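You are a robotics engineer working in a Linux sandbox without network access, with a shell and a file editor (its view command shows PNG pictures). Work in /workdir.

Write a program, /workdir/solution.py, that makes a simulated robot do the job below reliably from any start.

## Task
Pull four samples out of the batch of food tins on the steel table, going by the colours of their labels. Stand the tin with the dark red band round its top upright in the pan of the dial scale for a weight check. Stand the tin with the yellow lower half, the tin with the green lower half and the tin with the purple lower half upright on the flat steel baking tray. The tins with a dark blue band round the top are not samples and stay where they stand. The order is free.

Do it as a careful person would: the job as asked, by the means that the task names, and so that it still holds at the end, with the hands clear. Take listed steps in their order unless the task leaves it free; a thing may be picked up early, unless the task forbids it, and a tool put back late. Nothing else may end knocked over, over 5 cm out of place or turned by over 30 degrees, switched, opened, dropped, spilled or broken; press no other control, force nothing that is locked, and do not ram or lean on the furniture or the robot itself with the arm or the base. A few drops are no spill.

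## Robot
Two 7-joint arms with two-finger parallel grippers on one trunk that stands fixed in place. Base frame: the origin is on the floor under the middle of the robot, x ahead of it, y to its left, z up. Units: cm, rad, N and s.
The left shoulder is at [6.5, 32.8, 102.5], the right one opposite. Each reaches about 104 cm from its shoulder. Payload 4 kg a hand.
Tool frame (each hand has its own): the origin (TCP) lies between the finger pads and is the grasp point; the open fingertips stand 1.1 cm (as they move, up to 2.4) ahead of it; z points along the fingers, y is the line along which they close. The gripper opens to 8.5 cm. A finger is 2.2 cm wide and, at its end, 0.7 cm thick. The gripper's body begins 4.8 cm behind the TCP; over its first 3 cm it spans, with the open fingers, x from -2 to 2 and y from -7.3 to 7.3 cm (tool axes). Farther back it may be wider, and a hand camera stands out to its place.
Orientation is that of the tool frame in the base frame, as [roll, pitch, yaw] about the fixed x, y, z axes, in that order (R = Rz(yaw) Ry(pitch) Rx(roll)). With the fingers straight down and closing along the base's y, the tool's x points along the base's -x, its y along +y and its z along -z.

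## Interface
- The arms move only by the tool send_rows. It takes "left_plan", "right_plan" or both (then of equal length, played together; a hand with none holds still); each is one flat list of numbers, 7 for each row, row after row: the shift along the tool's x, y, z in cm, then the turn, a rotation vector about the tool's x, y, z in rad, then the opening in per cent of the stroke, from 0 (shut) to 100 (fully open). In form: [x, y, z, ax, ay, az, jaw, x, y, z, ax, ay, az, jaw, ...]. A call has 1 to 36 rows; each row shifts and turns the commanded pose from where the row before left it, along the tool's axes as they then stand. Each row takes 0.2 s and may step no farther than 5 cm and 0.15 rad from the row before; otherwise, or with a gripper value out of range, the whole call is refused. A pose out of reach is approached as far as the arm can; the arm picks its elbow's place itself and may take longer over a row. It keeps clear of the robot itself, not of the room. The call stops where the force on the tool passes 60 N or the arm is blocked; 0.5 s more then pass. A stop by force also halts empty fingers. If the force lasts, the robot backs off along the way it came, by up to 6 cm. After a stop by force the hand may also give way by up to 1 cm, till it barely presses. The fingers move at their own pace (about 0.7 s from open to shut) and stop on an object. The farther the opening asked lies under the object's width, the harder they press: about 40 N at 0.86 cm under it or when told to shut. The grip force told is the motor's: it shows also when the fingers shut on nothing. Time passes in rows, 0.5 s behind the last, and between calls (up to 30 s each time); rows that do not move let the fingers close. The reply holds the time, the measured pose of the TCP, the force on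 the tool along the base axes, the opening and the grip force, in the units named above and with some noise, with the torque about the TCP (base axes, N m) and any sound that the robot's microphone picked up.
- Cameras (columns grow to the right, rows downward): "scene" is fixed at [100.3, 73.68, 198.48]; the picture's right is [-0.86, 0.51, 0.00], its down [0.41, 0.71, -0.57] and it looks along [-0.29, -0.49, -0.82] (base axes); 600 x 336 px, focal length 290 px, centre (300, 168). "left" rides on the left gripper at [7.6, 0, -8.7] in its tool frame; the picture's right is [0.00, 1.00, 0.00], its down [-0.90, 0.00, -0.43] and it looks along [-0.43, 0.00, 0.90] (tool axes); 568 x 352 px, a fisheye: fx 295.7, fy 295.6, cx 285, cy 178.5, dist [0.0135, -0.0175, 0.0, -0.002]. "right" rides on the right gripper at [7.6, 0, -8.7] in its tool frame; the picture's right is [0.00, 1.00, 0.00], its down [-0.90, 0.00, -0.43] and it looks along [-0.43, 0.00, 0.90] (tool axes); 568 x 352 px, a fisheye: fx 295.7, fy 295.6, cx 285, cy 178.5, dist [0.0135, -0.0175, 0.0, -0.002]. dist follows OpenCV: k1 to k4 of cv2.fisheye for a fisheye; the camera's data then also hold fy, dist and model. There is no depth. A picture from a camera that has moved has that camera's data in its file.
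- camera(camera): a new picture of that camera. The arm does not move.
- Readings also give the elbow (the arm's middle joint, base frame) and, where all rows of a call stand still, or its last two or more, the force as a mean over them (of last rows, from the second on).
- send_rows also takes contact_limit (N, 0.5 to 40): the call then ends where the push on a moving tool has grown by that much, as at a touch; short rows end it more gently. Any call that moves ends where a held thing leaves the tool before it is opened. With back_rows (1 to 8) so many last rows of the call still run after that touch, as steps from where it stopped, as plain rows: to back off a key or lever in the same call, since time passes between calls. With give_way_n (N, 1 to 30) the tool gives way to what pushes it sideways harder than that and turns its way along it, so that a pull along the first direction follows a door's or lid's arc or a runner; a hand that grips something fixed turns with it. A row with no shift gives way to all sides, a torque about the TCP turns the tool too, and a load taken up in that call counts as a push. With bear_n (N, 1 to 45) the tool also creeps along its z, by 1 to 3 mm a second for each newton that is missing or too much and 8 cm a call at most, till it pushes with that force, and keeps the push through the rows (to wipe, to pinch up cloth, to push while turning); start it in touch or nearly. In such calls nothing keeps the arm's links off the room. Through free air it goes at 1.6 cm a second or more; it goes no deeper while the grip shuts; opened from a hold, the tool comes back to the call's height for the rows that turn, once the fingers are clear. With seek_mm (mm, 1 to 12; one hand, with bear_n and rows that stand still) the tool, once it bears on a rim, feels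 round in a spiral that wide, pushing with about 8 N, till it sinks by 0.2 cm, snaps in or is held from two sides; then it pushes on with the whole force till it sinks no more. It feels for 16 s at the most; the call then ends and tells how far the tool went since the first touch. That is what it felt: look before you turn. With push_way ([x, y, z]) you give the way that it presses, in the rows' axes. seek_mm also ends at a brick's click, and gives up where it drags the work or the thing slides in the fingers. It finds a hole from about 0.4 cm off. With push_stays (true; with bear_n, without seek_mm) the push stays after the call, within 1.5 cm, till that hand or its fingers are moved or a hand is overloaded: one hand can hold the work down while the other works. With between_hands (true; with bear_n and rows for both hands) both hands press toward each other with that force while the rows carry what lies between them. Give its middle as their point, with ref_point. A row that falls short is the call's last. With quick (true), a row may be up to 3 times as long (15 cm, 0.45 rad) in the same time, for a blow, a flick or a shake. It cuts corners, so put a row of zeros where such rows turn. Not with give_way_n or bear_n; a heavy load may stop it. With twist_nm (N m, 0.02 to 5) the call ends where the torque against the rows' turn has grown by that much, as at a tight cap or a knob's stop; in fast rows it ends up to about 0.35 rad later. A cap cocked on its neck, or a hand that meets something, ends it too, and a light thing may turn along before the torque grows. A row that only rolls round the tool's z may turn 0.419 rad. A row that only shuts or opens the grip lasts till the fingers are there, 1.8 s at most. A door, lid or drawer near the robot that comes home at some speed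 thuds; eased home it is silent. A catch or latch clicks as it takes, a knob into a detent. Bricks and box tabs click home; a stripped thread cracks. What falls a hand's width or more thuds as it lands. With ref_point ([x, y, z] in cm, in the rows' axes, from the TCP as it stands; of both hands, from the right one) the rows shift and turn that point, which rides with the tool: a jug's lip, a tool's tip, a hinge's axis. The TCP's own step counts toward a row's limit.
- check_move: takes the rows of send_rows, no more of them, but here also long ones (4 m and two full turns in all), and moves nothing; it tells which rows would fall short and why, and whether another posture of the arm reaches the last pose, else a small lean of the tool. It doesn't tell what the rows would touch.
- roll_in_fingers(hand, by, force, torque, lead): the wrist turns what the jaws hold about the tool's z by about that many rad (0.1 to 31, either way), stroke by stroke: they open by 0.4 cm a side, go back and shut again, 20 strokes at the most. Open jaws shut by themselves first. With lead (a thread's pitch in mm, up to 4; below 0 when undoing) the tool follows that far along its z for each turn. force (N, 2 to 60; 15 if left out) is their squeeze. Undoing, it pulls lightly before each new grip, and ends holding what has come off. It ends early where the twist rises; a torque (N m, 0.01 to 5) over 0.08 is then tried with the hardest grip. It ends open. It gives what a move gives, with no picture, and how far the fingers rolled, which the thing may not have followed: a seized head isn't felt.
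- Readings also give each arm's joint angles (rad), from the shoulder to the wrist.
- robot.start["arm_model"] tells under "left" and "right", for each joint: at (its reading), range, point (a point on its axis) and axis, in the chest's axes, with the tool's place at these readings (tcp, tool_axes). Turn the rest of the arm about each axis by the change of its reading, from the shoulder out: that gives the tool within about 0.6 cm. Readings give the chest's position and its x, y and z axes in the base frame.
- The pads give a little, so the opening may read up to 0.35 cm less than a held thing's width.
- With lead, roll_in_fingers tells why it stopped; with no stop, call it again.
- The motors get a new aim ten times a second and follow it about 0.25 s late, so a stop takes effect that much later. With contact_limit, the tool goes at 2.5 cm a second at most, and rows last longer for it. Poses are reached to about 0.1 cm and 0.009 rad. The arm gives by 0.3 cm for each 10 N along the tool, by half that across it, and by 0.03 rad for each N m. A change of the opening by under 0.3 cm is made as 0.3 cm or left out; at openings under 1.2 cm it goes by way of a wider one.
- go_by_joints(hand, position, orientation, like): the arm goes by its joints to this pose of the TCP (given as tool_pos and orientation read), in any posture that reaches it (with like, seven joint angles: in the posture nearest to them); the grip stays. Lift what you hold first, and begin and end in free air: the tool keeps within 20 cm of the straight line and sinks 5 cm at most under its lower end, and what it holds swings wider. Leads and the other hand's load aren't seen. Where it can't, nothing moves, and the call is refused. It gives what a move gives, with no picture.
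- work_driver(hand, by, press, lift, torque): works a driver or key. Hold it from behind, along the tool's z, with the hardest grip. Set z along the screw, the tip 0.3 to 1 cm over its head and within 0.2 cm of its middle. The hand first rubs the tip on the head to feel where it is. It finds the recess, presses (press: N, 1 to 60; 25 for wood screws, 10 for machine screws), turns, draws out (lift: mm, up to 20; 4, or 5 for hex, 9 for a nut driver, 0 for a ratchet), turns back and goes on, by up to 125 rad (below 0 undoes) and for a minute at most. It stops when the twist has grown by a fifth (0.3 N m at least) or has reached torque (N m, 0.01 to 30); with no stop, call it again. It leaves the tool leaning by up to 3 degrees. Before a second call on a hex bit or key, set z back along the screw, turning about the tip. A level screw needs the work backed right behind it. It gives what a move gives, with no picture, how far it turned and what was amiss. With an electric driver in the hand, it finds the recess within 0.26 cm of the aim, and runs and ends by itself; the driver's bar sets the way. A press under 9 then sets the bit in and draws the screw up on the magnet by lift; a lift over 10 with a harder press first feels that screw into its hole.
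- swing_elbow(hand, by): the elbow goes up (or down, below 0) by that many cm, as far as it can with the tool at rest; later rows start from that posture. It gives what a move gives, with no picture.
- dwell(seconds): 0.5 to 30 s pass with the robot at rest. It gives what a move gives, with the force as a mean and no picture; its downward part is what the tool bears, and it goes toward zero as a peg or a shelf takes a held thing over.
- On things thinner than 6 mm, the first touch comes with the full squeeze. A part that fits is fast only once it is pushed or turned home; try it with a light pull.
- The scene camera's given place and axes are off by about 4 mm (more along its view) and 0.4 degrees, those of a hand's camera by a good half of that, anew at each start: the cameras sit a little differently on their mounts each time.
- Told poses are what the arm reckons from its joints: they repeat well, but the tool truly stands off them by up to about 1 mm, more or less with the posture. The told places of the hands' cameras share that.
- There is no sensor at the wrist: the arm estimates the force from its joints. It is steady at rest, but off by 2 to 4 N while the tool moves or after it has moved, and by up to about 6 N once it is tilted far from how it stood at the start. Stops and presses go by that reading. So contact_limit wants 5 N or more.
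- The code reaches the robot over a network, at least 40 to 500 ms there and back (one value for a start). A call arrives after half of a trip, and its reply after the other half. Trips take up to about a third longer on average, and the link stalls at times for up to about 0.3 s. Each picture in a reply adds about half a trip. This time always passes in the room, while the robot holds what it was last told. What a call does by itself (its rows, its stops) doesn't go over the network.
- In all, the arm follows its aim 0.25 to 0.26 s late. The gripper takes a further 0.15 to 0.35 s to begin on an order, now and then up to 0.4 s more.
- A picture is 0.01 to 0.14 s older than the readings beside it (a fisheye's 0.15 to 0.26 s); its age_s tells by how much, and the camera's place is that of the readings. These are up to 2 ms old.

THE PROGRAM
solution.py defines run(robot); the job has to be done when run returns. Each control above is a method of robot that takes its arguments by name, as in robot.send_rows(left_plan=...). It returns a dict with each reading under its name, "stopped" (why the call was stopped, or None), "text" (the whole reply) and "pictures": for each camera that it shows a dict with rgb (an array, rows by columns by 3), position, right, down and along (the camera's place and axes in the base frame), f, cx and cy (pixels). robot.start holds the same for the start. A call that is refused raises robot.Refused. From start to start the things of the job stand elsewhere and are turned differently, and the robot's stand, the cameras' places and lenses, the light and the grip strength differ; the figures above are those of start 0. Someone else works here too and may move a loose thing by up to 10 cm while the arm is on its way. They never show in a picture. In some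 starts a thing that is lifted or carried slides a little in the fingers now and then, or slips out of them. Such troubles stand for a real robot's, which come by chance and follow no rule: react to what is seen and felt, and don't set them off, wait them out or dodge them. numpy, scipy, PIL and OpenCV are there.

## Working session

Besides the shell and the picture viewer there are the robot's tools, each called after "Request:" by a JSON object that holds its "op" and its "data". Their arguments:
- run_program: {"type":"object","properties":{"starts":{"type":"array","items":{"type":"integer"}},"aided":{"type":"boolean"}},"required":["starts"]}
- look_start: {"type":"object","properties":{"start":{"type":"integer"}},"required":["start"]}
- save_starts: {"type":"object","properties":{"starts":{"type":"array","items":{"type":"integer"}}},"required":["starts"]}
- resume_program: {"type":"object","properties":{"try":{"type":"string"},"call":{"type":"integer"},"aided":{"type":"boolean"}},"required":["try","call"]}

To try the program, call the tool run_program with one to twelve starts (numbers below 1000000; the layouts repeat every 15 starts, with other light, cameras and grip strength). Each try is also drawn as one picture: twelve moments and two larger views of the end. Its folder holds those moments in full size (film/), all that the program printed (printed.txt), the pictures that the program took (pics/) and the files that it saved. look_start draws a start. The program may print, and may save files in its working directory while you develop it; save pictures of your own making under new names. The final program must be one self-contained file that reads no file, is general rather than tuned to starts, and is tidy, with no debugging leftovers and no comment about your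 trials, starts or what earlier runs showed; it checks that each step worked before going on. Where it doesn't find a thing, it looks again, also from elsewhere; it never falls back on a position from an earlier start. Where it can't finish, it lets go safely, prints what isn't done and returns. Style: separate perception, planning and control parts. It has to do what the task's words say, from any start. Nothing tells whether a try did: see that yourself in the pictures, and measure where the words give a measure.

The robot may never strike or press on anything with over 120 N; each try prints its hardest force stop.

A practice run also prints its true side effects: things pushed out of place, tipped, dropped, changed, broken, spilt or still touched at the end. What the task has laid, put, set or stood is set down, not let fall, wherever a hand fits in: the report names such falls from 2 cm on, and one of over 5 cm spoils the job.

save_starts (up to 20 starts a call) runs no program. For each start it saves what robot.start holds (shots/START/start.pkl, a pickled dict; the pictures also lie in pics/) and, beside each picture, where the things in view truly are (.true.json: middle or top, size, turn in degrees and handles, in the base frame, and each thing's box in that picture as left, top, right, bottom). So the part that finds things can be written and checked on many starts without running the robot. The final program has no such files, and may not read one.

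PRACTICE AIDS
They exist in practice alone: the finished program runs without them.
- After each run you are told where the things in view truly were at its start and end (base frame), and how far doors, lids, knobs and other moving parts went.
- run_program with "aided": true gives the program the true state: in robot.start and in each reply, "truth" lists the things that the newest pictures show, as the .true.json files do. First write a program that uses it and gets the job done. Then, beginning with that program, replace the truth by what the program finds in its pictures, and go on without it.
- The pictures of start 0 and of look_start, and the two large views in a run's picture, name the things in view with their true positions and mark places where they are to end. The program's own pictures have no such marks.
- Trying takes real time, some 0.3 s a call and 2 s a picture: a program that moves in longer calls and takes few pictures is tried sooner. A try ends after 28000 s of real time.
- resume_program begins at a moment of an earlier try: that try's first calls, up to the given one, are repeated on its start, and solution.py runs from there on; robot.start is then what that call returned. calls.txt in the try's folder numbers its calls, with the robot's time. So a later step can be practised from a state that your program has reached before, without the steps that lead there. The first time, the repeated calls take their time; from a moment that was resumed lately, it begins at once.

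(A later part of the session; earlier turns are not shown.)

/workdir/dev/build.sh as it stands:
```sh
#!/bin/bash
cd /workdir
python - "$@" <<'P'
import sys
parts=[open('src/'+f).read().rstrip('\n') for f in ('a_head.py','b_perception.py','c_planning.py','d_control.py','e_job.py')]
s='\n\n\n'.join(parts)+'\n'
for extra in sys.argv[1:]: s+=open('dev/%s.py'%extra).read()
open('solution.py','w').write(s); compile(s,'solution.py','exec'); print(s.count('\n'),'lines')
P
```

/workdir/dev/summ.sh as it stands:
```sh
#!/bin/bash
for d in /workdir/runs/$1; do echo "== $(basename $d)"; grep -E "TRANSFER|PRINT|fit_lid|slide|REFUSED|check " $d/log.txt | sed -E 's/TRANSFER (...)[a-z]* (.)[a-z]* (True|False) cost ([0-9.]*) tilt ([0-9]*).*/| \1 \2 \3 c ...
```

```bash
cd /workdir; dev/summ.sh '014*' | sed -E 's/(CHK )+/CHK /g'; for s in 207 210 213; do echo "#### $s"; grep -B7 -A3 "PRINT" runs/014_start$s/log.txt | cut -c1-230 | sed -E "s/ q \[[^]]*\] e \[[^]]*\]//"; done
```

```text
== 014_start205
| yel l c1.7 t30 fit[-0.15 0.35] 0.62 #34 pic7 left slide s0.3 | gre l c1.3 t30 fit[-0.3 0.15] 0.58 #56 pic14 left slide s0.3 | pur l c2.2 t25 fit[0.4 0.2] 0.57 #78 pic21 left slide s0.6 | red r c3.0 t55 fit[ 0.4 -0.25] 0.56 #103 pic28 right slide s0.3 
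== 014_start206
| yel l c0.7 t30 fit[0.1 0.15] 0.60 #46 pic9 left slide s0.3 | gre l c1.5 t30 fit[1.3 1.5] 0.18 !!the green tin isn't where it was. | pur l c1.7 t30 fit[0. 0.25] 0.59 #91 pic22 left slide s0.3 | gre l c1.8 t25 fit[-0.15 0.25] 0.59 #113 pic29 left slide s0.3 | red r c2.7 t55 fit[0.45 0. ] 0.56 #138 pic36 right slide s0.3 
== 014_start207
| yel l c1.0 t30 fit[0.25 0.45] 0.63 #46 pic9 left slide s0.3 | gre l c1.5 t40 fit[-0.3 0.3] 0.61 #68 pic16 left slide s0.3 !!the tin has slipped out of the fingers. | gre l c1.0 t30 fit[-0.15 0.4 ] 0.60 #95 pic22 left slide s0.3 !!the tin has slipped out of the fingers. | gre l c0.9 t30 fit[-0.2 0.25] 0.59 #122 pic28 left slide s0.3 | pur l c1.5 t25 fit[-0.15 0.25] 0.58 #144 pic35 left slide s0.3 | red r c2.8 t55 fit[-0.05 -0.3 ] 0.58 #169 pic42 right slide s0.3 
== 014_start208
| yel l c1.0 t30 fit[0.05 0.15] 0.55 #34 pic7 left slide s0.6 | gre l c1.4 t30 fit[-0.4 0.05] 0.56 #55 pic14 left slide s0.6 | pur l c1.4 t30 fit[-0.15 0.1 ] 0.55 #77 pic21 left slide s0.6 | red r c2.9 t55 fit[ 0.25 -0.45] 0.54 #102 pic28 right slide s0.3 
== 014_start209
| yel l c0.9 t35 fit[-0.05 0.2 ] 0.63 #34 pic7 left slide s0.3 | gre l c1.2 t30 fit[-0.7 2.9] 0.10 !!the green tin isn't where it was. | gre l c0.9 t30 fit[-0.25 -0.2 ] 0.59 #76 pic19 left slide s0.3 | pur l c1.8 t20 fit[0.25 0.1 ] 0.51 #98 pic26 left slide s0.3 | red r c3.1 t65 fit[-0.1 -0.5] 0.55 #123 pic33 right slide s0.3 
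== 014_start210
| yel l c1.1 t45 fit[0.05 0.25] 0.56 #34 pic8 left slide s0.3 | gre l c2.2 t35 fit[0.15 0.3 ] 0.59 #56 pic15 left slide s0.0 | pur l c2.1 t25 fit[0.15 0.25] 0.48 #78 pic22 left slide s0.3 | red r c3.1 t65 fit[0. 0.35] 0.58 #103 pic29 right slide s0.3 !!the tin has slipped out of the fingers. | red r c3.1 t65 fit[0.55 0.05] 0.57 !!the tin has slipped out of the fingers. | red r c3.1 t65 fit[0.45 0.45] 0.58 #156 pic40 right slide s0.3 #163 pic43 right slide s0.9 
== 014_start211
| yel l c0.9 t30 fit[-1.8 2.4] 0.08 !!the yellow tin isn't where it was. | yel l c1.6 t25 fit[-0.15 -0.45] 0.60 #55 pic12 left slide s0.3 | gre l c1.0 t30 fit[-0.15 0.2 ] 0.61 #77 pic19 left slide s0.3 | pur l c1.4 t30 fit[-0.05 0.35] 0.60 #98 pic26 left slide s0.3 | red r c2.8 t55 fit[ 0.25 -0.2 ] 0.57 #123 pic33 right slide s0.3 
== 014_start212
| yel l c1.2 t25 fit[0.25 0.2 ] 0.57 #34 pic7 left slide s0.3 | gre l c1.1 t30 fit[0.1 0.25] 0.56 #56 pic14 left slide s0.3 | pur l c2.1 t20 fit[0.1 0.05] 0.51 #77 pic21 left slide s0.3 | red r c2.7 t55 fit[ 0.55 -0.4 ] 0.55 #102 pic28 right slide s0.3 
== 014_start213
| yel l c0.9 t30 fit[0.05 0.6 ] 0.62 #34 pic7 left slide s0.3 | gre l c1.4 t30 fit[0.2 0.25] 0.59 #56 pic14 left slide s0.3 | pur l c1.5 t25 fit[0.4 0.3] 0.60 #77 pic21 left slide s0.3 !!the tin has slipped out of the fingers. | pur l c0.5 t30 fit[0.1 0.35] 0.61 #105 pic27 left slide s0.3 | red r c2.9 t55 fit[0.35 0. ] 0.55 #133 pic35 right slide s0.3 
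== 014_start214
| yel l c0.9 t30 fit[0. 0.35] 0.59 #43 pic9 left slide s0.6 | gre l c1.4 t30 fit[0.1 0.2] 0.58 #77 pic18 left slide s0.6 | pur l c2.0 t20 fit[0.25 0.25] 0.49 #110 pic27 left slide s0.3 | red r c3.0 t55 fit[0.25 0.05] 0.56 #147 pic36 right slide s0.3 
== 014_start215
| yel l c1.1 t30 fit[0.1 0.2] 0.51 #46 pic9 left slide s0.3 | gre l c1.1 t30 fit[1.3 2.2] 0.11 !!the green tin isn't where it was. CHK | pur l c1.5 t25 fit[0. 0.15] 0.59 #103 pic23 left slide s0.6 | gre l c2.5 t20 fit[0.1 0.05] 0.47 #125 pic30 left slide s0.3 | red r c2.8 t55 fit[ 0.2 -0.75] 0.51 #150 pic37 right slide s0.3 
== 014_start216
| yel l c1.0 t30 fit[0.55 0.35] 0.61 #46 pic9 left slide s0.3 | gre l c1.3 t25 fit[-0.05 0.3 ] 0.62 #68 pic16 left slide s0.3 | pur l c1.4 t30 fit[ 0.4 -0.2] 0.60 #90 pic23 left slide s0.0 | red r c2.9 t60 fit[ 0.35 -0.05] 0.54 #115 pic30 right slide s0.3 
#### 207
  #64 send 151.9 l [44.4, -4.3, 104.3] F [0.7, 1.1, -1.0] w 8.53  
  #65 send 155.1 l [44.4, -4.3, 98.3] F [2.4, -0.1, 0.3] w 8.53  
  #66 send 157.1 l [44.4, -4.3, 98.3] F [1.8, 0.6, 1.0] w 7.36  
  #67 send 159.3 l [44.4, -4.3, 105.2] F [2.4, 1.1, -7.3] w 7.36  
  #68 pic16 left slide
   slide 0.3
  #69 send 163.2 l [55.9, 7.5, 105.1] F [1.1, -0.5, -1.4] w 5.32 stopped in row 11 (left hand): the held thing left the tool; the commanded  
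PRINT Looking again: the tin has slipped out of the fingers.
  #70 send 165.6 l [55.9, 7.5, 105.1] F [1.3, -0.5, -1.4] w 8.48  
  #71 send 167.5 l [55.8, 7.5, 107.1] F [1.5, 0.1, -2.5] w 8.48  
  #72 pic17 scene __init__
--
  #91 send 202.7 l [52.6, 4.2, 104.3] F [0.4, -0.7, -0.8] w 8.48  
  #92 send 205.9 l [52.7, 4.2, 98.4] F [1.3, -0.1, -0.5] w 8.48  
  #93 send 208.0 l [52.7, 4.2, 98.4] F [1.3, 0.1, 2.0] w 7.41  
  #94 send 210.2 l [52.6, 4.3, 105.0] F [-0.3, -0.3, -7.4] w 7.41  
  #95 pic22 left slide
   slide 0.3
  #96 send 212.9 l [56.0, 7.6, 105.1] F [-0.5, -1.0, -1.1] w 5.96 stopped in row 5 (left hand): the held thing left the tool; the commanded p 
PRINT Looking again: the tin has slipped out of the fingers.
  #97 send 215.0 l [56.1, 7.6, 105.1] F [-0.7, -1.0, -1.5] w 8.53  
  #98 send 216.8 l [56.0, 7.6, 107.2] F [0.4, -0.2, -3.2] w 8.53  
  #99 pic23 scene __init__
#### 210
  #100 send 249.6 r [70.9, 10.7, 98.4] F [0.3, -2.5, 1.8] w 8.53  
  #101 send 251.8 r [70.9, 10.6, 98.4] F [-0.1, -2.5, 1.0] w 7.35  
  #102 send 254.1 r [70.8, 10.8, 105.0] F [-0.3, -3.2, -6.0] w 7.35  
  #103 pic29 right slide
   slide 0.3
  #104 send 257.2 r [70.8, 10.4, 105.1] F [-0.8, -1.4, -3.2] w 7.35  
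  #105 send 259.5 r [70.8, 10.5, 111.5] F [-1.2, -3.7, -0.2] w 0.0 stopped in row 5 (right hand): the held thing left the tool; the commanded  
PRINT Looking again: the tin has slipped out of the fingers.
  #106 send 261.7 r [70.8, 10.4, 111.5] F [-1.2, -3.7, -0.3] w 8.53  
  #107 send 263.6 r [70.8, 10.4, 113.5] F [-1.4, -2.5, -1.3] w 8.53  
  #108 pic30 scene __init__
--
TRANSFER red right True cost 3.1 tilt 65 [70.2, 10.8, 98.3] [[70.2, 10.8, 105.1], [83.6, -11.0, 121.1]]
  #126 pic34 right corrected_grip
   fit_lid [70.2, 10.8, 90.0] [0.55 0.05] 0.57
  #127 send 300.8 r [70.7, 10.8, 104.3] F [-2.8, -3.6, 1.3] w 8.53  
  #128 send 304.2 r [70.7, 10.8, 98.4] F [-1.9, -3.9, 2.9] w 8.53  
  #129 send 306.3 r [70.7, 10.8, 98.4] F [-1.5, -3.9, 1.0] w 7.33  
  #130 send 308.3 r [70.9, 10.9, 104.9] F [-2.2, -3.8, -0.3] w 3.2 stopped in row 6 (right hand): the held thing left the tool; the commanded  
PRINT Looking again: the tin has slipped out of the fingers.
  #131 send 310.5 r [70.9, 10.8, 104.9] F [-1.0, -3.8, -0.1] w 8.47  
  #132 send 312.5 r [70.8, 10.9, 106.9] F [-0.4, -3.5, -0.7] w 8.47  
  #133 pic35 scene __init__
#### 213
  #74 send 165.6 l [56.9, -13.8, 98.3] F [0.1, -2.1, 0.6] w 8.51  
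  #75 send 167.6 l [56.9, -13.8, 98.4] F [0.7, -1.8, 2.7] w 7.36  
  #76 send 169.8 l [56.8, -13.9, 105.0] F [1.2, -0.3, -4.7] w 7.36  
  #77 pic21 left slide
   slide 0.3
  #78 send 172.9 l [50.3, -8.0, 105.1] F [1.9, -2.1, -3.4] w 7.36  
  #79 send 176.3 l [62.2, 14.2, 105.2] F [2.0, -1.0, -1.2] w 2.43 stopped in row 13 (left hand): the held thing left the tool; the commanded  
PRINT Looking again: the tin has slipped out of the fingers.
  #80 send 178.6 l [62.2, 14.2, 105.2] F [1.5, -1.6, -1.5] w 8.48  
  #81 send 180.4 l [62.2, 14.3, 107.2] F [-0.6, -2.6, -1.0] w 8.48  
  #82 pic22 scene __init__
```

View /workdir/runs/014_start210/film.png

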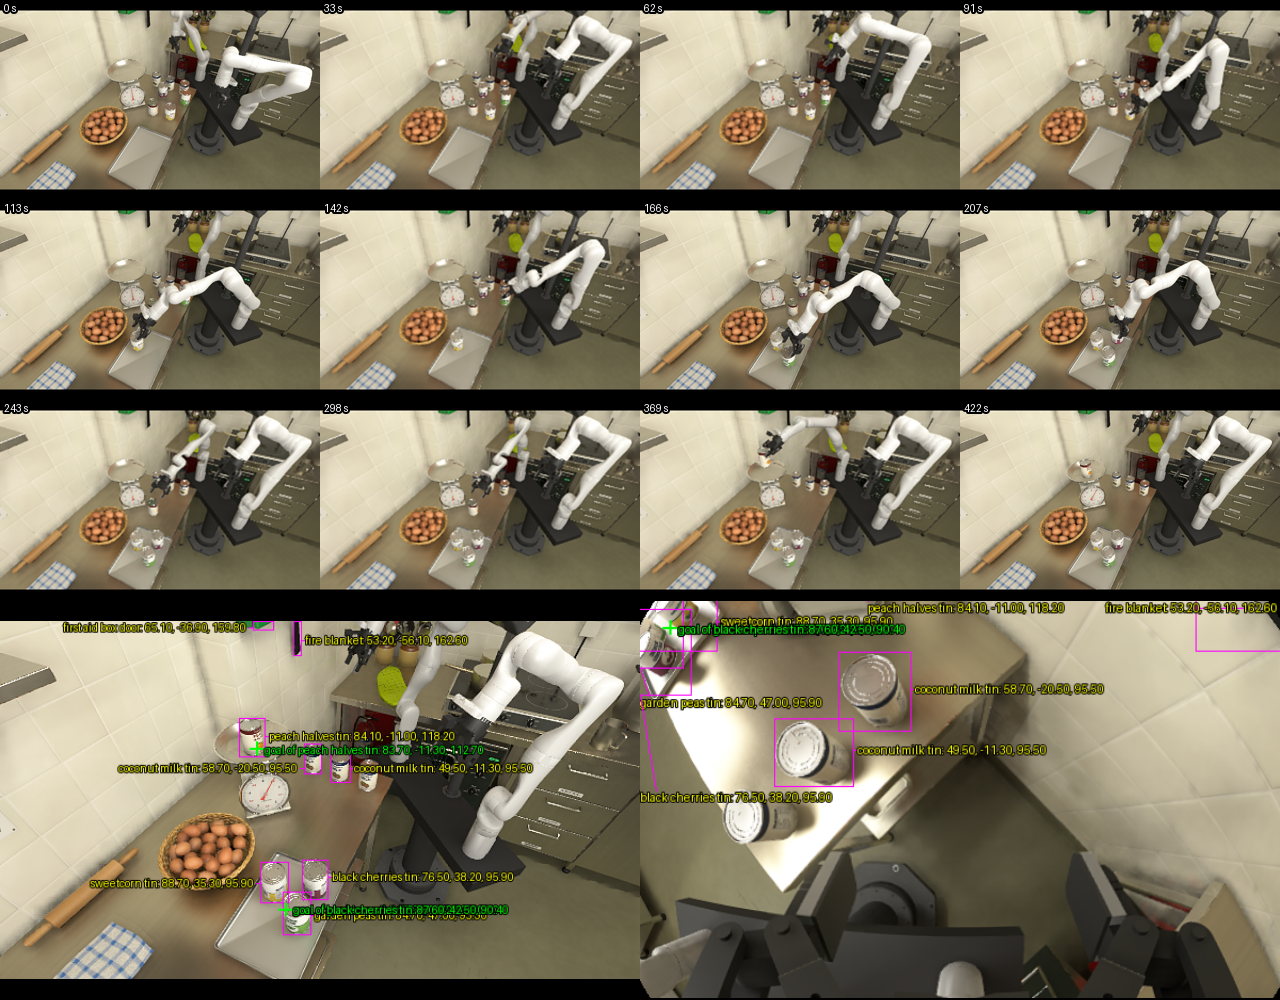

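```bash
cd /workdir; grep -E "scene [0-9]|TRANSFER" runs/014_start214/log.txt | cut -c1-330 | head -24; grep -c THUD runs/014_start*/log.txt; grep -h "stopped in" runs/014_start*/log.txt | sed -E 's/.*(stopped in row [0-9]+ \([a-z ]*\): )//' | cut -c1-30 | sort | uniq -c
```

```text
   scene 1 pan ([80.2, -14.9], '0.00') tray ([78.9, 29.9], 134, '0.00') 
   scene 2 pan ([79.8, -15.3], '0.00') tray ([78.9, 29.9], 134, '0.00') red[63.6, 0.9]/0.41/2.6 yel[59.1, 14.9]/0.38/2.0 ???[54.6, -8.4]/0.41/0.5
   scene 3 pan ([79.8, -14.9], '0.45') tray ([78.9, 29.4], 134, '0.00') blu[55.1, -24.4]/0.45/2.0 red[63.9, 0.6]/0.41/2.1 yel[59.9, 15.1]/0.38/2.1 ???[45.6, -14.9]/0.45/0.0 ???[54.6, -8.6]/0.32/0.6
   scene 4 pan ([79.8, -14.9], '0.45') tray ([78.0, 29.4], 135, '0.41') gre[44.7, 2.1]/0.43/1.0 blu[55.0, -24.4]/0.42/4.8 yel[59.7, 15.1]/0.41/3.1 blu[45.7, -15.1]/0.38/2.2 red[63.7, 1.1]/0.34/5.0 pur[54.2, -8.6]/0.31/1.6 ???[36.7, -5.9]/0.35/0.0
   scene 5 pan ([79.8, -14.9], '0.45') tray ([78.0, 29.4], 135, '0.58') gre[44.6, 2.1]/0.47/1.0 yel[59.9, 15.1]/0.40/4.0 blu[54.9, -23.6]/0.39/4.7 red[63.6, 1.4]/0.37/5.1 blu[45.6, -14.9]/0.37/2.4 pur[54.1, -8.6]/0.34/1.7 ???[36.6, -5.9]/0.35/0.0
   scene 6 pan ([79.8, -14.9], '0.45') tray ([78.0, 29.4], 135, '0.65') gre[44.6, 2.1]/0.48/0.9 yel[59.8, 15.1]/0.39/4.3 blu[54.8, -23.7]/0.39/4.5 blu[45.6, -14.4]/0.36/4.1 red[63.8, 1.3]/0.34/7.4 pur[54.3, -8.7]/0.32/3.3 ???[36.8, -5.9]/0.34/0.0
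   scene 7 pan ([79.8, -14.9], '0.45') tray ([78.0, 29.4], 135, '0.65') gre[44.6, 2.0]/0.47/2.0 blu[54.8, -23.7]/0.39/7.2 yel[59.8, 15.3]/0.38/5.9 blu[45.6, -14.5]/0.35/6.4 red[63.8, 1.3]/0.33/10.5 pur[54.1, -8.5]/0.31/4.7 ???[36.6, -5.7]/0.35/0.6
   scene 8 pan ([79.8, -14.9], '0.45') tray ([78.0, 29.4], 135, '0.65') gre[44.6, 2.1]/0.45/2.5 blu[54.8, -23.7]/0.40/9.1 yel[59.8, 15.1]/0.38/5.6 blu[45.6, -14.9]/0.38/6.4 red[63.6, 1.3]/0.33/11.2 pur[54.1, -8.7]/0.31/5.0 ???[36.6, -5.9]/0.37/0.7
TRANSFER yellow left True cost 0.9 tilt 30 [59.8, 15.1, 98.3] [[59.8, 15.1, 105.1], [78.7, 36.4, 98.7]]
   scene 1 pan ([79.8, -14.9], '0.45') tray ([78.0, 29.4], 135, '0.65') ?gr[44.6, 2.1]/0.00/0.0 ?bl[54.8, -23.7]/0.00/0.0 ?ye[78.7, 36.4]/0.00/0.0 ?bl[45.6, -14.9]/0.00/0.0 ?re[63.6, 1.3]/0.00/0.0 ?pu[54.1, -8.7]/0.00/0.0
   scene 2 pan ([79.8, -14.9], '0.45') tray ([78.0, 29.4], 135, '0.65') red[63.5, 1.0]/0.44/1.0 pur[54.0, -8.7]/0.42/1.0 blu[54.8, -23.5]/0.32/1.8 blu[45.8, -14.5]/0.31/1.0 gre[44.3, 2.0]/0.29/1.0 ???[36.8, -6.0]/0.35/0.0 ?ye[78.7, 36.4]/0.00/0.0
   scene 3 pan ([79.8, -14.9], '0.45') tray ([78.0, 29.4], 135, '0.65') yel[78.2, 36.1]/0.42/3.4 red[63.7, 1.3]/0.36/3.4 pur[54.2, -8.7]/0.35/2.6 blu[55.0, -23.4]/0.32/1.9 blu[45.7, -14.4]/0.31/2.4 gre[44.7, 2.1]/0.28/1.0 ???[36.7, -5.9]/0.35/0.0
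   scene 4 pan ([79.8, -14.9], '0.45') tray ([78.0, 29.4], 135, '0.65') yel[78.8, 36.1]/0.43/3.3 blu[45.6, -15.1]/0.38/2.4 blu[54.6, -23.6]/0.37/3.5 red[63.6, 0.9]/0.36/5.0 pur[54.3, -8.6]/0.34/3.3 gre[44.6, 2.1]/0.30/1.5 ???[36.6, -5.9]/0.39/0.0
   scene 5 pan ([79.8, -14.9], '0.45') tray ([78.0, 29.4], 135, '0.65') yel[78.8, 36.5]/0.43/4.9 blu[54.5, -23.7]/0.37/6.1 blu[45.5, -15.0]/0.36/4.6 red[63.5, 1.0]/0.35/7.1 gre[44.3, 2.0]/0.33/2.6 pur[54.3, -8.7]/0.32/4.3 ???[36.5, -6.0]/0.38/0.5
TRANSFER green left True cost 1.4 tilt 30 [44.3, 2.0, 98.3] [[44.3, 2.0, 105.1], [75.2, 24.4, 98.7]]
   scene 1 pan ([79.8, -14.9], '0.45') tray ([78.0, 29.4], 135, '0.65') ?ye[78.8, 36.5]/0.00/0.0 ?bl[54.5, -23.7]/0.00/0.0 ?bl[45.5, -15.0]/0.00/0.0 ?re[63.5, 1.0]/0.00/0.0 ?gr[75.2, 24.4]/0.00/0.0 ?pu[54.3, -8.7]/0.00/0.0
   scene 2 pan ([79.8, -14.9], '0.45') tray ([78.0, 29.4], 135, '0.65') red[63.8, 1.3]/0.44/1.1 pur[54.3, -8.7]/0.43/1.0 blu[45.8, -14.2]/0.34/1.0 gre[74.8, 23.8]/0.33/2.6 blu[55.0, -23.2]/0.29/1.4 ???[36.5, -6.0]/0.36/0.0 ?ye[78.8, 36.5]/0.00/0.0
   scene 3 pan ([79.8, -14.9], '0.45') tray ([78.0, 29.4], 135, '0.65') yel[78.4, 36.2]/0.47/2.8 pur[54.1, -8.8]/0.35/2.7 gre[75.4, 24.7]/0.35/3.4 blu[45.6, -14.3]/0.34/2.1 red[63.6, 1.2]/0.34/3.0 blu[54.6, -22.8]/0.29/1.0 ???[36.6, -6.1]/0.35/0.0
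   scene 4 pan ([79.8, -14.9], '0.45') tray ([78.0, 29.4], 135, '0.65') yel[78.3, 36.0]/0.47/2.7 blu[45.6, -15.0]/0.39/2.4 pur[54.3, -8.7]/0.36/3.3 gre[75.3, 24.5]/0.35/3.5 blu[54.6, -23.7]/0.35/3.5 red[63.8, 1.3]/0.34/5.2 ???[36.6, -6.0]/0.39/0.0
   scene 5 pan ([79.8, -14.9], '0.45') tray ([78.0, 29.4], 135, '0.65') yel[78.3, 36.1]/0.48/4.3 blu[45.6, -14.9]/0.37/4.5 blu[54.6, -23.7]/0.35/6.0 gre[75.3, 24.6]/0.35/5.6 red[63.6, 1.1]/0.34/7.2 pur[54.1, -8.7]/0.33/4.4 ???[36.6, -5.9]/0.40/0.7
TRANSFER purple left True cost 2.0 tilt 20 [54.1, -8.7, 98.3] [[50.7, 0.2, 105.1], [66.7, 32.9, 98.7]]
   scene 1 pan ([79.8, -14.9], '0.45') tray ([78.0, 29.4], 135, '0.65') ?ye[78.3, 36.1]/0.00/0.0 ?bl[45.6, -14.9]/0.00/0.0 ?bl[54.6, -23.7]/0.00/0.0 ?gr[75.3, 24.6]/0.00/0.0 ?re[63.6, 1.1]/0.00/0.0 ?pu[66.7, 32.9]/0.00/0.0
   scene 2 pan ([79.8, -14.9], '0.45') tray ([78.0, 29.4], 135, '0.65') pur[66.8, 32.5]/0.47/2.3 red[63.8, 1.3]/0.44/1.1 gre[74.8, 23.8]/0.33/2.6 blu[45.8, -14.2]/0.32/1.0 blu[54.8, -23.5]/0.31/1.4 ???[37.3, -5.7]/0.32/0.0 ?ye[78.3, 36.1]/0.00/0.0
   scene 3 pan ([79.8, -14.9], '0.45') tray ([78.0, 29.4], 135, '0.65') yel[78.4, 36.1]/0.46/2.9 pur[66.6, 32.6]/0.44/2.3 gre[75.1, 24.4]/0.35/3.5 red[63.9, 1.4]/0.35/3.6 blu[45.9, -14.4]/0.33/2.5 blu[54.9, -23.4]/0.30/1.4 ???[37.1, -5.9]/0.31/0.0
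runs/014_start205/log.txt:0
runs/014_start206/log.txt:0
runs/014_start207/log.txt:0
runs/014_start208/log.txt:0
runs/014_start209/log.txt:0
runs/014_start210/log.txt:0
runs/014_start211/log.txt:0
runs/014_start212/log.txt:0
runs/014_start213/log.txt:0
runs/014_start214/log.txt:0
runs/014_start215/log.txt:0
runs/014_start216/log.txt:0
     48 the force on the tool changed 
      5 the held thing left the tool; 
```

```bash
cd /workdir; dev/build.sh; grep -nE "open\(|pickle|truth|hook|import " solution.py; awk 'length>120' solution.py | wc -l; md5sum solution.py
```

```text
1281 lines
7:from collections import Counter
8:from dataclasses import dataclass, field
9:from itertools import combinations, islice, product
10:from typing import NamedTuple
12:import cv2
13:import numpy as np
14:from scipy import ndimage, signal
15:from scipy.spatial import ConvexHull
16:from scipy.spatial.transform import Rotation
0
01243cd199858c1a7a776babc164a7f0  solution.py
```

Request:
{"op": "run_program", "data": {"starts": [312,313,314,315,316,317,318,319,320,321,322,323]}}

```text
start 312: the program ran to its end; ended at 252 s after 132 calls; force stops 0; side effects: none; picture: runs/015_start312/film.png
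truly, at the start (base frame, cm): peach halves tin middle [64.7, -0.6, 95.5], turned -125.0 degrees; scale pan top [80.2, -21.9, 112.8], turned 135.0 degrees; sweetcorn tin middle [52.7, 9.7, 95.5], turned -71.0 degrees; baking tray top [78.2, 22.9, 90.4], turned 135.0 degrees; garden peas tin middle [44.3, -4.3, 95.5], turned 79.0 degrees; black cherries tin middle [56.6, -12.7, 95.5], turned 52.0 degrees; coconut milk tin middle [46.0, -21.9, 95.5], turned 135.0 degrees; coconut milk tin middle [55.2, -31.1, 95.5], turned 135.0 degrees; coconut milk tin middle [36.8, -12.7, 95.5], turned 135.0 degrees; dial scale cradle middle [80.2, -21.9, 112.0], slid to -0.0 (shut -0.2, open 1.6); scale pan middle [80.2, -21.9, 114.7], turned 135.0 degrees
truly, at the end (base frame, cm): peach halves tin middle [79.9, -21.8, 118.2], turned -145.0 degrees; scale pan top [80.2, -21.9, 112.7], turned 135.0 degrees; sweetcorn tin middle [78.4, 30.0, 95.9], turned -46.0 degrees; baking tray top [78.2, 22.9, 90.4], turned 135.0 degrees; garden peas tin middle [74.9, 18.1, 95.9], turned 141.0 degrees; black cherries tin middle [66.6, 26.5, 95.9], turned 87.0 degrees; coconut milk tin middle [46.0, -21.9, 95.5], turned 135.0 degrees; coconut milk tin middle [55.2, -31.1, 95.5], turned 135.0 degrees; coconut milk tin middle [36.8, -12.7, 95.5], turned 135.0 degrees
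truly, parts that move: dial scale cradle slides from -2 (shut) to 16 (open) mm: -0 at the start, -0 to 1.4 on the way, 1.4 at the end; first aid box door turns from 0 (shut) to 110 (open) degrees: 0 at the start, 0 to 0 on the way, 0 at the end; dial scale needle turns from -60 (shut) to 380 (open) degrees: -0 at the start, -0 to 33.3 on the way, 33.3 at the end

start 313: the program ran to its end; ended at 308 s after 170 calls; force stops 0; side effects: none; picture: runs/015_start313/film.png
truly, at the start (base frame, cm): peach halves tin middle [63.4, 6.6, 95.5], turned 99.0 degrees; scale pan top [80.2, -14.8, 112.8], turned 135.0 degrees; sweetcorn tin middle [53.7, 15.8, 95.5], turned -48.0 degrees; baking tray top [78.2, 30.0, 90.4], turned 135.0 degrees; garden peas tin middle [43.5, 4.9, 95.5], turned 66.0 degrees; black cherries tin middle [50.6, -2.7, 95.5], turned 44.0 degrees; coconut milk tin middle [55.2, -24.0, 95.5], turned 135.0 degrees; coconut milk tin middle [46.0, -14.8, 95.5], turned 135.0 degrees; coconut milk tin middle [36.8, -5.7, 95.5], turned 135.0 degrees; dial scale cradle middle [80.2, -14.8, 112.0], slid to -0.0 (shut -0.2, open 1.6); scale pan middle [80.2, -14.8, 114.7], turned 135.0 degrees; dial scale middle [80.2, -11.8, 99.8], turned -180.0 degrees; dial scale needle middle [80.2, -3.5, 100.7], turned to -0.0 degrees (shut -60.0, open 380.0)
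truly, at the end (base frame, cm): peach halves tin middle [80.1, -14.6, 118.2], turned 78.0 degrees; scale pan top [80.2, -14.8, 112.7], turned 135.0 degrees; sweetcorn tin middle [78.7, 36.9, 95.9], turned -26.0 degrees; baking tray top [78.2, 30.0, 90.4], turned 135.0 degrees; garden peas tin middle [75.3, 25.1, 95.9], turned 111.0 degrees; black cherries tin middle [66.7, 33.5, 95.9], turned 57.0 degrees; coconut milk tin middle [55.2, -24.0, 95.5], turned 135.0 degrees; coconut milk tin middle [46.0, -14.8, 95.5], turned 135.0 degrees; first aid box door middle [61.5, -40.4, 159.8], turned to 0.0 degrees (shut 0.0, open 110.0); coconut milk tin middle [36.8, -5.7, 95.5], turned 135.0 degrees; fire blanket middle [49.6, -59.7, 162.6], slid to 0.0 (shut 0.0, open 20.0)
truly, parts that move: dial scale cradle slides from -2 (shut) to 16 (open) mm: -0 at the start, -0 to 1.4 on the way, 1.4 at the end; dial scale needle turns from -60 (shut) to 380 (open) degrees: -0 at the start, -0 to 33.4 on the way, 33.4 at the end; first aid box door turns from 0 (shut) to 110 (open) degrees: 0 at the start, 0 to 0 on the way, 0 at the end; fire blanket slides from 0 (shut) to 200 (open) mm: 0 at the start, 0 to 0 on the way, 0 at the end
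Looking again: the purple tin isn't where it was.

start 314: the program ran to its end; ended at 255 s after 132 calls; force stops 0; side effects: none; picture: runs/015_start314/film.png
truly, at the start (base frame, cm): peach halves tin middle [71.8, 8.7, 95.5], turned -102.0 degrees; scale pan top [83.7, -11.3, 112.8], turned 135.0 degrees; sweetcorn tin middle [61.0, 21.9, 95.5], turned -117.0 degrees; baking tray top [81.8, 33.5, 90.4], turned 135.0 degrees; garden peas tin middle [51.3, 6.2, 95.5], turned -37.0 degrees; black cherries tin middle [58.1, -4.8, 95.5], turned -81.0 degrees; coconut milk tin middle [58.7, -20.5, 95.5], turned 135.0 degrees; coconut milk tin middle [49.5, -11.3, 95.5], turned 135.0 degrees; coconut milk tin middle [40.3, -2.1, 95.5], turned 135.0 degrees
truly, at the end (base frame, cm): peach halves tin middle [83.5, -11.7, 118.2], turned -104.0 degrees; scale pan top [83.7, -11.3, 112.7], turned 135.0 degrees; sweetcorn tin middle [82.5, 40.6, 95.9], turned -99.0 degrees; baking tray top [81.8, 33.5, 90.4], turned 135.0 degrees; garden peas tin middle [78.9, 28.6, 95.9], turned -24.0 degrees; black cherries tin middle [70.4, 37.1, 95.9], turned -87.0 degrees; coconut milk tin middle [58.7, -20.5, 95.5], turned 135.0 degrees; coconut milk tin middle [49.5, -11.3, 95.5], turned 135.0 degrees; first aid box door middle [65.1, -36.9, 159.8], turned to 0.0 degrees (shut 0.0, open 110.0); fire blanket middle [53.2, -56.1, 162.6], slid to 0.0 (shut 0.0, open 20.0)
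truly, parts that move: first aid box door turns from 0 (shut) to 110 (open) degrees: 0 at the start, 0 to 0 on the way, 0 at the end; fire blanket slides from 0 (shut) to 200 (open) mm: 0 at the start, 0 to 0 on the way, 0 at the end; dial scale cradle slides from -2 (shut) to 16 (open) mm: -0 at the start, -0 to 1.4 on the way, 1.4 at the end; dial scale needle turns from -60 (shut) to 380 (open) degrees: -0 at the start, -0 to 33.4 on the way, 33.4 at the end

start 315: the program ran to its end; ended at 282 s after 143 calls; force stops 0; side effects: none; picture: runs/015_start315/film.png
truly, at the start (base frame, cm): peach halves tin middle [71.2, 10.7, 95.5], turned -114.0 degrees; scale pan top [83.7, -11.3, 112.8], turned 135.0 degrees; sweetcorn tin middle [60.8, 18.8, 95.5], turned -40.0 degrees; baking tray top [87.6, 42.5, 90.4], turned 47.0 degrees; garden peas tin middle [43.9, 8.6, 95.5], turned 60.0 degrees; black cherries tin middle [57.9, -5.0, 95.5], turned -4.0 degrees; coconut milk tin middle [58.7, -20.5, 95.5], turned 135.0 degrees; coconut milk tin middle [49.5, -11.3, 95.5], turned 135.0 degrees; coconut milk tin middle [40.3, -2.1, 95.5], turned 135.0 degrees
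truly, at the end (base frame, cm): peach halves tin middle [83.7, -11.4, 118.2], turned -132.0 degrees; scale pan top [83.7, -11.3, 112.7], turned 135.0 degrees; sweetcorn tin middle [88.1, 35.1, 95.9], turned -24.0 degrees; baking tray top [87.6, 42.5, 90.4], turned 47.0 degrees; garden peas tin middle [84.3, 47.2, 95.9], turned 119.0 degrees; black cherries tin middle [76.0, 38.3, 95.9], turned -8.0 degrees; coconut milk tin middle [58.7, -20.5, 95.5], turned 135.0 degrees; first aid box door middle [65.1, -36.9, 159.8], turned to 0.0 degrees (shut 0.0, open 110.0); coconut milk tin middle [49.5, -11.3, 95.5], turned 135.0 degrees; fire blanket middle [53.2, -56.1, 162.6], slid to 0.0 (shut 0.0, open 20.0)
truly, parts that move: first aid box door turns from 0 (shut) to 110 (open) degrees: 0 at the start, 0 to 0 on the way, 0 at the end; fire blanket slides from 0 (shut) to 200 (open) mm: 0 at the start, 0 to 0 on the way, 0 at the end; dial scale cradle slides from -2 (shut) to 16 (open) mm: -0 at the start, -0 to 1.4 on the way, 1.4 at the end; dial scale needle turns from -60 (shut) to 380 (open) degrees: -0 at the start, -0 to 33.4 on the way, 33.4 at the end

start 316: the program ran to its end; ended at 240 s after 131 calls; force stops 0; side effects: none; picture: runs/015_start316/film.png
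truly, at the start (base frame, cm): peach halves tin middle [65.6, 3.5, 95.5], turned -137.0 degrees; scale pan top [80.2, -14.8, 112.8], turned 135.0 degrees; sweetcorn tin middle [62.1, 14.3, 95.5], turned -129.0 degrees; baking tray top [78.2, 30.0, 90.4], turned 135.0 degrees; garden peas tin middle [46.1, 9.3, 95.5], turned -94.0 degrees; black cherries tin middle [52.6, -3.4, 95.5], turned -55.0 degrees; coconut milk tin middle [55.2, -24.0, 95.5], turned 135.0 degrees; coconut milk tin middle [46.0, -14.8, 95.5], turned 135.0 degrees; coconut milk tin middle [36.8, -5.7, 95.5], turned 135.0 degrees
truly, at the end (base frame, cm): peach halves tin middle [79.8, -14.7, 118.2], turned -157.0 degrees; scale pan top [80.2, -14.8, 112.7], turned 135.0 degrees; sweetcorn tin middle [78.6, 37.3, 95.9], turned -107.0 degrees; baking tray top [78.2, 30.0, 90.4], turned 135.0 degrees; garden peas tin middle [74.8, 25.4, 95.9], turned -69.0 degrees; black cherries tin middle [66.4, 33.8, 95.9], turned -15.0 degrees; coconut milk tin middle [55.2, -24.0, 95.5], turned 135.0 degrees; coconut milk tin middle [46.0, -14.8, 95.5], turned 135.0 degrees; first aid box door middle [61.5, -40.4, 159.8], turned to 0.0 degrees (shut 0.0, open 110.0); coconut milk tin middle [36.8, -5.7, 95.5], turned 135.0 degrees; fire blanket middle [49.6, -59.7, 162.6], slid to 0.0 (shut 0.0, open 20.0)
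truly, parts that move: first aid box door turns from 0 (shut) to 110 (open) degrees: 0 at the start, 0 to 0 on the way, 0 at the end; fire blanket slides from 0 (shut) to 200 (open) mm: 0 at the start, 0 to 0 on the way, 0 at the end; dial scale cradle slides from -2 (shut) to 16 (open) mm: -0 at the start, -0 to 1.5 on the way, 1.4 at the end; dial scale needle turns from -60 (shut) to 380 (open) degrees: -0 at the start, -0 to 35.4 on the way, 33.3 at the end

start 317: the program ran to its end; ended at 316 s after 188 calls; force stops 0; side effects: none; picture: runs/015_start317/film.png
truly, at the start (base frame, cm): peach halves tin middle [63.1, -6.3, 95.5], turned 108.0 degrees; scale pan top [80.2, -21.9, 112.8], turned 135.0 degrees; sweetcorn tin middle [56.4, 6.6, 95.5], turned -140.0 degrees; baking tray top [78.2, 22.9, 90.4], turned 135.0 degrees; garden peas tin middle [45.2, 2.8, 95.5], turned -58.0 degrees; black cherries tin middle [52.3, -13.6, 95.5], turned 44.0 degrees; coconut milk tin middle [46.0, -21.9, 95.5], turned 135.0 degrees; coconut milk tin middle [55.2, -31.1, 95.5], turned 135.0 degrees; coconut milk tin middle [36.8, -12.7, 95.5], turned 135.0 degrees; dial scale cradle middle [80.2, -21.9, 112.0], slid to -0.0 (shut -0.2, open 1.6); scale pan middle [80.2, -21.9, 114.7], turned 135.0 degrees
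truly, at the end (base frame, cm): peach halves tin middle [79.8, -22.3, 118.2], turned 91.0 degrees; scale pan top [80.2, -21.9, 112.7], turned 135.0 degrees; sweetcorn tin middle [78.6, 29.9, 95.9], turned -129.0 degrees; garden peas tin middle [75.1, 17.9, 95.9], turned -18.0 degrees; black cherries tin middle [66.4, 26.6, 95.9], turned 114.0 degrees; coconut milk tin middle [46.0, -21.9, 95.5], turned 135.0 degrees; coconut milk tin middle [55.2, -31.1, 95.5], turned 135.0 degrees; coconut milk tin middle [36.8, -12.7, 95.5], turned 135.0 degrees; first aid box door middle [61.5, -47.5, 159.8], turned to 0.0 degrees (shut 0.0, open 110.0)
truly, parts that move: dial scale cradle slides from -2 (shut) to 16 (open) mm: -0 at the start, -0 to 1.4 on the way, 1.4 at the end; first aid box door turns from 0 (shut) to 110 (open) degrees: 0 at the start, 0 to 0 on the way, 0 at the end; dial scale needle turns from -60 (shut) to 380 (open) degrees: -0 at the start, -0 to 33.3 on the way, 33.3 at the end; fire blanket slides from 0 (shut) to 200 (open) mm: 0 at the start, 0 to 0 on the way, 0 at the end

start 318: the program ran to its end; ended at 797 s after 444 calls; force stops 0; side effects: none; picture: runs/015_start318/film.png
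truly, at the start (base frame, cm): peach halves tin middle [64.3, -5.9, 95.5], turned -62.0 degrees; scale pan top [80.2, -21.9, 112.8], turned 135.0 degrees; sweetcorn tin middle [51.3, 8.7, 95.5], turned 96.0 degrees; baking tray top [77.7, 25.8, 90.4], turned 49.0 degrees; garden peas tin middle [48.1, -2.8, 95.5], turned 46.0 degrees; black cherries tin middle [56.8, -13.8, 95.5], turned -62.0 degrees; coconut milk tin middle [55.2, -31.1, 95.5], turned 135.0 degrees; coconut milk tin middle [46.0, -21.9, 95.5], turned 135.0 degrees; coconut milk tin middle [36.8, -12.7, 95.5], turned 135.0 degrees; dial scale cradle middle [80.2, -21.9, 112.0], slid to -0.0 (shut -0.2, open 1.6); scale pan middle [80.2, -21.9, 114.7], turned 135.0 degrees; dial scale middle [80.2, -18.9, 99.8], turned -180.0 degrees; dial scale needle middle [80.2, -10.5, 100.7], turned to -0.0 degrees (shut -60.0, open 380.0)
truly, at the end (base frame, cm): peach halves tin middle [64.4, -5.0, 95.5], turned -57.0 degrees; scale pan top [80.2, -21.9, 112.8], turned 135.0 degrees; sweetcorn tin middle [78.1, 18.5, 95.9], turned 127.0 degrees; baking tray top [77.7, 25.8, 90.4], turned 49.0 degrees; garden peas tin middle [73.9, 30.4, 95.9], turned 84.0 degrees; black cherries tin middle [66.4, 21.6, 95.9], turned -75.0 degrees; coconut milk tin middle [46.0, -21.9, 95.5], turned 135.0 degrees; coconut milk tin middle [55.2, -31.1, 95.5], turned 135.0 degrees; coconut milk tin middle [36.8, -12.7, 95.5], turned 135.0 degrees; first aid box door middle [61.5, -47.5, 159.8], turned to 0.0 degrees (shut 0.0, open 110.0)
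truly, parts that move: dial scale cradle slides from -2 (shut) to 16 (open) mm: -0 at the start, -0 to -0 on the way, -0 at the end; dial scale needle turns from -60 (shut) to 380 (open) degrees: -0 at the start, -0 to -0 on the way, -0 at the end; first aid box door turns from 0 (shut) to 110 (open) degrees: 0 at the start, 0 to 0 on the way, 0 at the end
Looking again: the pan isn't where it was.
Looking again: the pan isn't where it was.
Looking again: the pan isn't where it was.
Looking again: the pan isn't where it was.
Looking again: the pan isn't where it was.
Looking again: the pan isn't where it was.
Looking again: the pan isn't where it was.
Looking again: the pan isn't where it was.
Not done: the red tin isn't known to stand in the pan.

start 319: the program ran to its end; ended at 334 s after 163 calls; force stops 0; side effects: none; picture: runs/015_start319/film.png
truly, at the start (base frame, cm): peach halves tin middle [64.3, 1.3, 95.5], turned -96.0 degrees; scale pan top [80.2, -14.8, 112.8], turned 135.0 degrees; sweetcorn tin middle [59.8, 15.6, 95.5], turned 29.0 degrees; baking tray top [78.2, 30.0, 90.4], turned 135.0 degrees; garden peas tin middle [44.5, 2.3, 95.5], turned 158.0 degrees; black cherries tin middle [54.4, -8.4, 95.5], turned 83.0 degrees; coconut milk tin middle [55.2, -24.0, 95.5], turned 135.0 degrees; coconut milk tin middle [46.0, -14.8, 95.5], turned 135.0 degrees; coconut milk tin middle [36.8, -5.7, 95.5], turned 135.0 degrees
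truly, at the end (base frame, cm): peach halves tin middle [80.2, -14.6, 118.2], turned -113.0 degrees; scale pan top [80.2, -14.8, 112.7], turned 135.0 degrees; sweetcorn tin middle [78.6, 37.2, 95.9], turned 51.0 degrees; baking tray top [78.2, 30.0, 90.4], turned 135.0 degrees; garden peas tin middle [75.1, 25.1, 95.9], turned -140.0 degrees; black cherries tin middle [66.7, 33.5, 95.9], turned 111.0 degrees; coconut milk tin middle [55.2, -24.0, 95.5], turned 135.0 degrees; coconut milk tin middle [46.0, -14.8, 95.5], turned 135.0 degrees; first aid box door middle [61.5, -40.4, 159.8], turned to 0.0 degrees (shut 0.0, open 110.0); coconut milk tin middle [36.8, -5.7, 95.5], turned 135.0 degrees; fire blanket middle [49.6, -59.7, 162.6], slid to 0.0 (shut 0.0, open 20.0)
truly, parts that move: first aid box door turns from 0 (shut) to 110 (open) degrees: 0 at the start, 0 to 0 on the way, 0 at the end; fire blanket slides from 0 (shut) to 200 (open) mm: 0 at the start, 0 to 0 on the way, 0 at the end; dial scale cradle slides from -2 (shut) to 16 (open) mm: -0 at the start, -0 to 1.4 on the way, 1.4 at the end; dial scale needle turns from -60 (shut) to 380 (open) degrees: -0 at the start, -0 to 33.3 on the way, 33.3 at the end
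Looking again: the purple tin isn't where it was.

start 320: the program ran to its end; ended at 284 s after 129 calls; force stops 0; side effects: none; picture: runs/015_start320/film.png
truly, at the start (base frame, cm): peach halves tin middle [65.1, 5.9, 95.5], turned -104.0 degrees; scale pan top [80.2, -14.8, 112.8], turned 135.0 degrees; sweetcorn tin middle [56.6, 16.3, 95.5], turned -160.0 degrees; baking tray top [78.2, 30.0, 90.4], turned 135.0 degrees; garden peas tin middle [47.9, 7.1, 95.5], turned 13.0 degrees; black cherries tin middle [56.1, -2.1, 95.5], turned -71.0 degrees; coconut milk tin middle [55.2, -24.0, 95.5], turned 135.0 degrees; coconut milk tin middle [46.0, -14.8, 95.5], turned 135.0 degrees; coconut milk tin middle [36.8, -5.7, 95.5], turned 135.0 degrees
truly, at the end (base frame, cm): peach halves tin middle [80.1, -14.5, 118.2], turned -122.0 degrees; scale pan top [80.2, -14.8, 112.7], turned 135.0 degrees; sweetcorn tin middle [78.6, 36.7, 95.9], turned -154.0 degrees; baking tray top [78.2, 30.0, 90.4], turned 135.0 degrees; garden peas tin middle [75.1, 24.9, 95.9], turned 53.0 degrees; black cherries tin middle [66.6, 33.4, 95.9], turned -49.0 degrees; coconut milk tin middle [55.2, -24.0, 95.5], turned 135.0 degrees; coconut milk tin middle [46.0, -14.8, 95.5], turned 135.0 degrees; first aid box door middle [61.5, -40.4, 159.8], turned to 0.0 degrees (shut 0.0, open 110.0); coconut milk tin middle [36.8, -5.7, 95.5], turned 135.0 degrees; fire blanket middle [49.6, -59.7, 162.6], slid to 0.0 (shut 0.0, open 20.0)
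truly, parts that move: first aid box door turns from 0 (shut) to 110 (open) degrees: 0 at the start, 0 to 0 on the way, 0 at the end; fire blanket slides from 0 (shut) to 200 (open) mm: 0 at the start, 0 to 0 on the way, 0 at the end; dial scale cradle slides from -2 (shut) to 16 (open) mm: -0 at the start, -0 to 1.4 on the way, 1.4 at the end; dial scale needle turns from -60 (shut) to 380 (open) degrees: -0 at the start, -0 to 33.3 on the way, 33.3 at the end

start 321: the program ran to its end; ended at 242 s after 129 calls; force stops 0; side effects: none; picture: runs/015_start321/film.png
truly, at the start (base frame, cm): peach halves tin middle [65.5, 10.0, 95.5], turned -149.0 degrees; scale pan top [80.2, -7.8, 112.8], turned 135.0 degrees; sweetcorn tin middle [58.3, 18.5, 95.5], turned -26.0 degrees; baking tray top [78.2, 37.0, 90.4], turned 135.0 degrees; garden peas tin middle [41.6, 12.5, 95.5], turned -67.0 degrees; black cherries tin middle [53.7, 2.8, 95.5], turned -109.0 degrees; coconut milk tin middle [55.2, -17.0, 95.5], turned 135.0 degrees; coconut milk tin middle [46.0, -7.8, 95.5], turned 135.0 degrees; coconut milk tin middle [36.8, 1.4, 95.5], turned 135.0 degrees
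truly, at the end (base frame, cm): peach halves tin middle [80.4, -7.4, 118.2], turned -151.0 degrees; scale pan top [80.2, -7.8, 112.7], turned 135.0 degrees; sweetcorn tin middle [78.8, 43.4, 95.9], turned -1.0 degrees; baking tray top [78.2, 37.0, 90.4], turned 135.0 degrees; garden peas tin middle [75.2, 31.5, 95.9], turned -23.0 degrees; black cherries tin middle [66.9, 40.0, 95.9], turned -70.0 degrees; first aid box door middle [61.5, -33.3, 159.8], turned to 0.0 degrees (shut 0.0, open 110.0); fire blanket middle [49.6, -52.6, 162.6], slid to 0.0 (shut 0.0, open 20.0); coconut milk tin middle [55.2, -17.0, 95.5], turned 135.0 degrees; coconut milk tin middle [46.0, -7.8, 95.5], turned 135.0 degrees
truly, parts that move: first aid box door turns from 0 (shut) to 110 (open) degrees: 0 at the start, 0 to 0 on the way, 0 at the end; fire blanket slides from 0 (shut) to 200 (open) mm: 0 at the start, 0 to 0 on the way, 0 at the end; dial scale cradle slides from -2 (shut) to 16 (open) mm: -0 at the start, -0 to 1.4 on the way, 1.4 at the end; dial scale needle turns from -60 (shut) to 380 (open) degrees: -0 at the start, -0 to 33.4 on the way, 33.4 at the end

start 322: the program ran to its end; ended at 344 s after 185 calls; force stops 0; side effects: none; picture: runs/015_start322/film.png
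truly, at the start (base frame, cm): peach halves tin middle [67.4, 8.3, 95.5], turned -158.0 degrees; scale pan top [80.2, -14.8, 112.8], turned 135.0 degrees; sweetcorn tin middle [54.2, 16.8, 95.5], turned -26.0 degrees; baking tray top [78.2, 30.0, 90.4], turned 135.0 degrees; garden peas tin middle [45.0, 0.6, 95.5], turned -75.0 degrees; black cherries tin middle [58.3, -3.9, 95.5], turned 147.0 degrees; coconut milk tin middle [55.2, -24.0, 95.5], turned 135.0 degrees; coconut milk tin middle [46.0, -14.8, 95.5], turned 135.0 degrees; coconut milk tin middle [36.8, -5.7, 95.5], turned 135.0 degrees
truly, at the end (base frame, cm): peach halves tin middle [79.9, -14.7, 118.2], turned -178.0 degrees; scale pan top [80.2, -14.8, 112.7], turned 135.0 degrees; sweetcorn tin middle [78.8, 37.0, 95.9], turned -6.0 degrees; baking tray top [78.2, 30.0, 90.4], turned 135.0 degrees; garden peas tin middle [66.7, 33.4, 95.9], turned -58.0 degrees; black cherries tin middle [75.2, 25.1, 95.9], turned -162.0 degrees; coconut milk tin middle [55.2, -24.0, 95.5], turned 135.0 degrees; coconut milk tin middle [46.0, -14.8, 95.5], turned 135.0 degrees; coconut milk tin middle [36.8, -5.7, 95.5], turned 135.0 degrees; fire blanket middle [49.6, -59.7, 162.6], slid to 0.0 (shut 0.0, open 20.0)
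truly, parts that move: fire blanket slides from 0 (shut) to 200 (open) mm: 0 at the start, 0 to 0 on the way, 0 at the end; dial scale cradle slides from -2 (shut) to 16 (open) mm: -0 at the start, -0 to 1.4 on the way, 1.4 at the end; first aid box door turns from 0 (shut) to 110 (open) degrees: 0 at the start, 0 to 0 on the way, 0 at the end; dial scale needle turns from -60 (shut) to 380 (open) degrees: -0 at the start, -0 to 33.4 on the way, 33.4 at the end
Looking again: the tin has slipped out of the fingers.
Looking again: the tin has slipped out of the fingers.

start 323: the program ran to its end; ended at 255 s after 132 calls; force stops 0; side effects: none; picture: runs/015_start323/film.png
truly, at the start (base frame, cm): peach halves tin middle [44.6, 50.9, 95.5], turned -14.0 degrees; scale pan top [67.2, 46.2, 112.8], turned -180.0 degrees; sweetcorn tin middle [27.4, 48.4, 95.5], turned 34.0 degrees; baking tray top [34.1, 76.5, 90.4], turned -180.0 degrees; garden peas tin middle [30.8, 32.6, 95.5], turned -9.0 degrees; black cherries tin middle [44.9, 39.5, 95.5], turned -5.0 degrees; coconut milk tin middle [43.0, 22.0, 95.5], turned 180.0 degrees; coconut milk tin middle [30.0, 22.0, 95.5], turned 180.0 degrees; coconut milk tin middle [56.0, 22.0, 95.5], turned 180.0 degrees; dial scale cradle middle [67.2, 46.2, 112.0], slid to -0.0 (shut -0.2, open 1.6); scale pan middle [67.2, 46.2, 114.7], turned -180.0 degrees; dial scale needle middle [59.1, 54.3, 100.7], turned to -0.0 degrees (shut -60.0, open 380.0); dial scale middle [65.1, 48.3, 99.8], turned -135.0 degrees; induction hob front left knob middle [8.6, -50.5, 96.5], turned to 0.0 degrees (shut 0.0, open 170.0)
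truly, at the end (base frame, cm): peach halves tin middle [67.4, 46.4, 118.2], turned 19.0 degrees; scale pan top [67.2, 46.2, 112.7], turned -180.0 degrees; sweetcorn tin middle [30.3, 81.5, 95.9], turned 2.0 degrees; baking tray top [34.1, 76.5, 90.4], turned -180.0 degrees; garden peas tin middle [24.3, 70.6, 95.9], turned -18.0 degrees; black cherries tin middle [36.4, 70.7, 95.9], turned 7.0 degrees; coconut milk tin middle [43.0, 22.0, 95.5], turned 180.0 degrees; scale pan middle [67.2, 46.2, 114.5], turned -180.0 degrees; coconut milk tin middle [30.0, 22.0, 95.5], turned 180.0 degrees; coconut milk tin middle [56.0, 22.0, 95.5], turned 180.0 degrees; dial scale needle middle [58.9, 54.0, 100.6], turned to 33.3 degrees (shut -60.0, open 380.0); dial scale middle [65.1, 48.3, 99.8], turned -135.0 degrees
truly, parts that move: dial scale cradle slides from -2 (shut) to 16 (open) mm: -0 at the start, -0 to 1.4 on the way, 1.4 at the end; dial scale needle turns from -60 (shut) to 380 (open) degrees: -0 at the start, -0 to 33.3 on the way, 33.3 at the end; induction hob front left knob turns from 0 (shut) to 170 (open) degrees: 0 at the start, 0 to 0 on the way, 0 at the end; first aid box door turns from 0 (shut) to 110 (open) degrees: 0 at the start, 0 to 0 on the way, 0 at the end
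```

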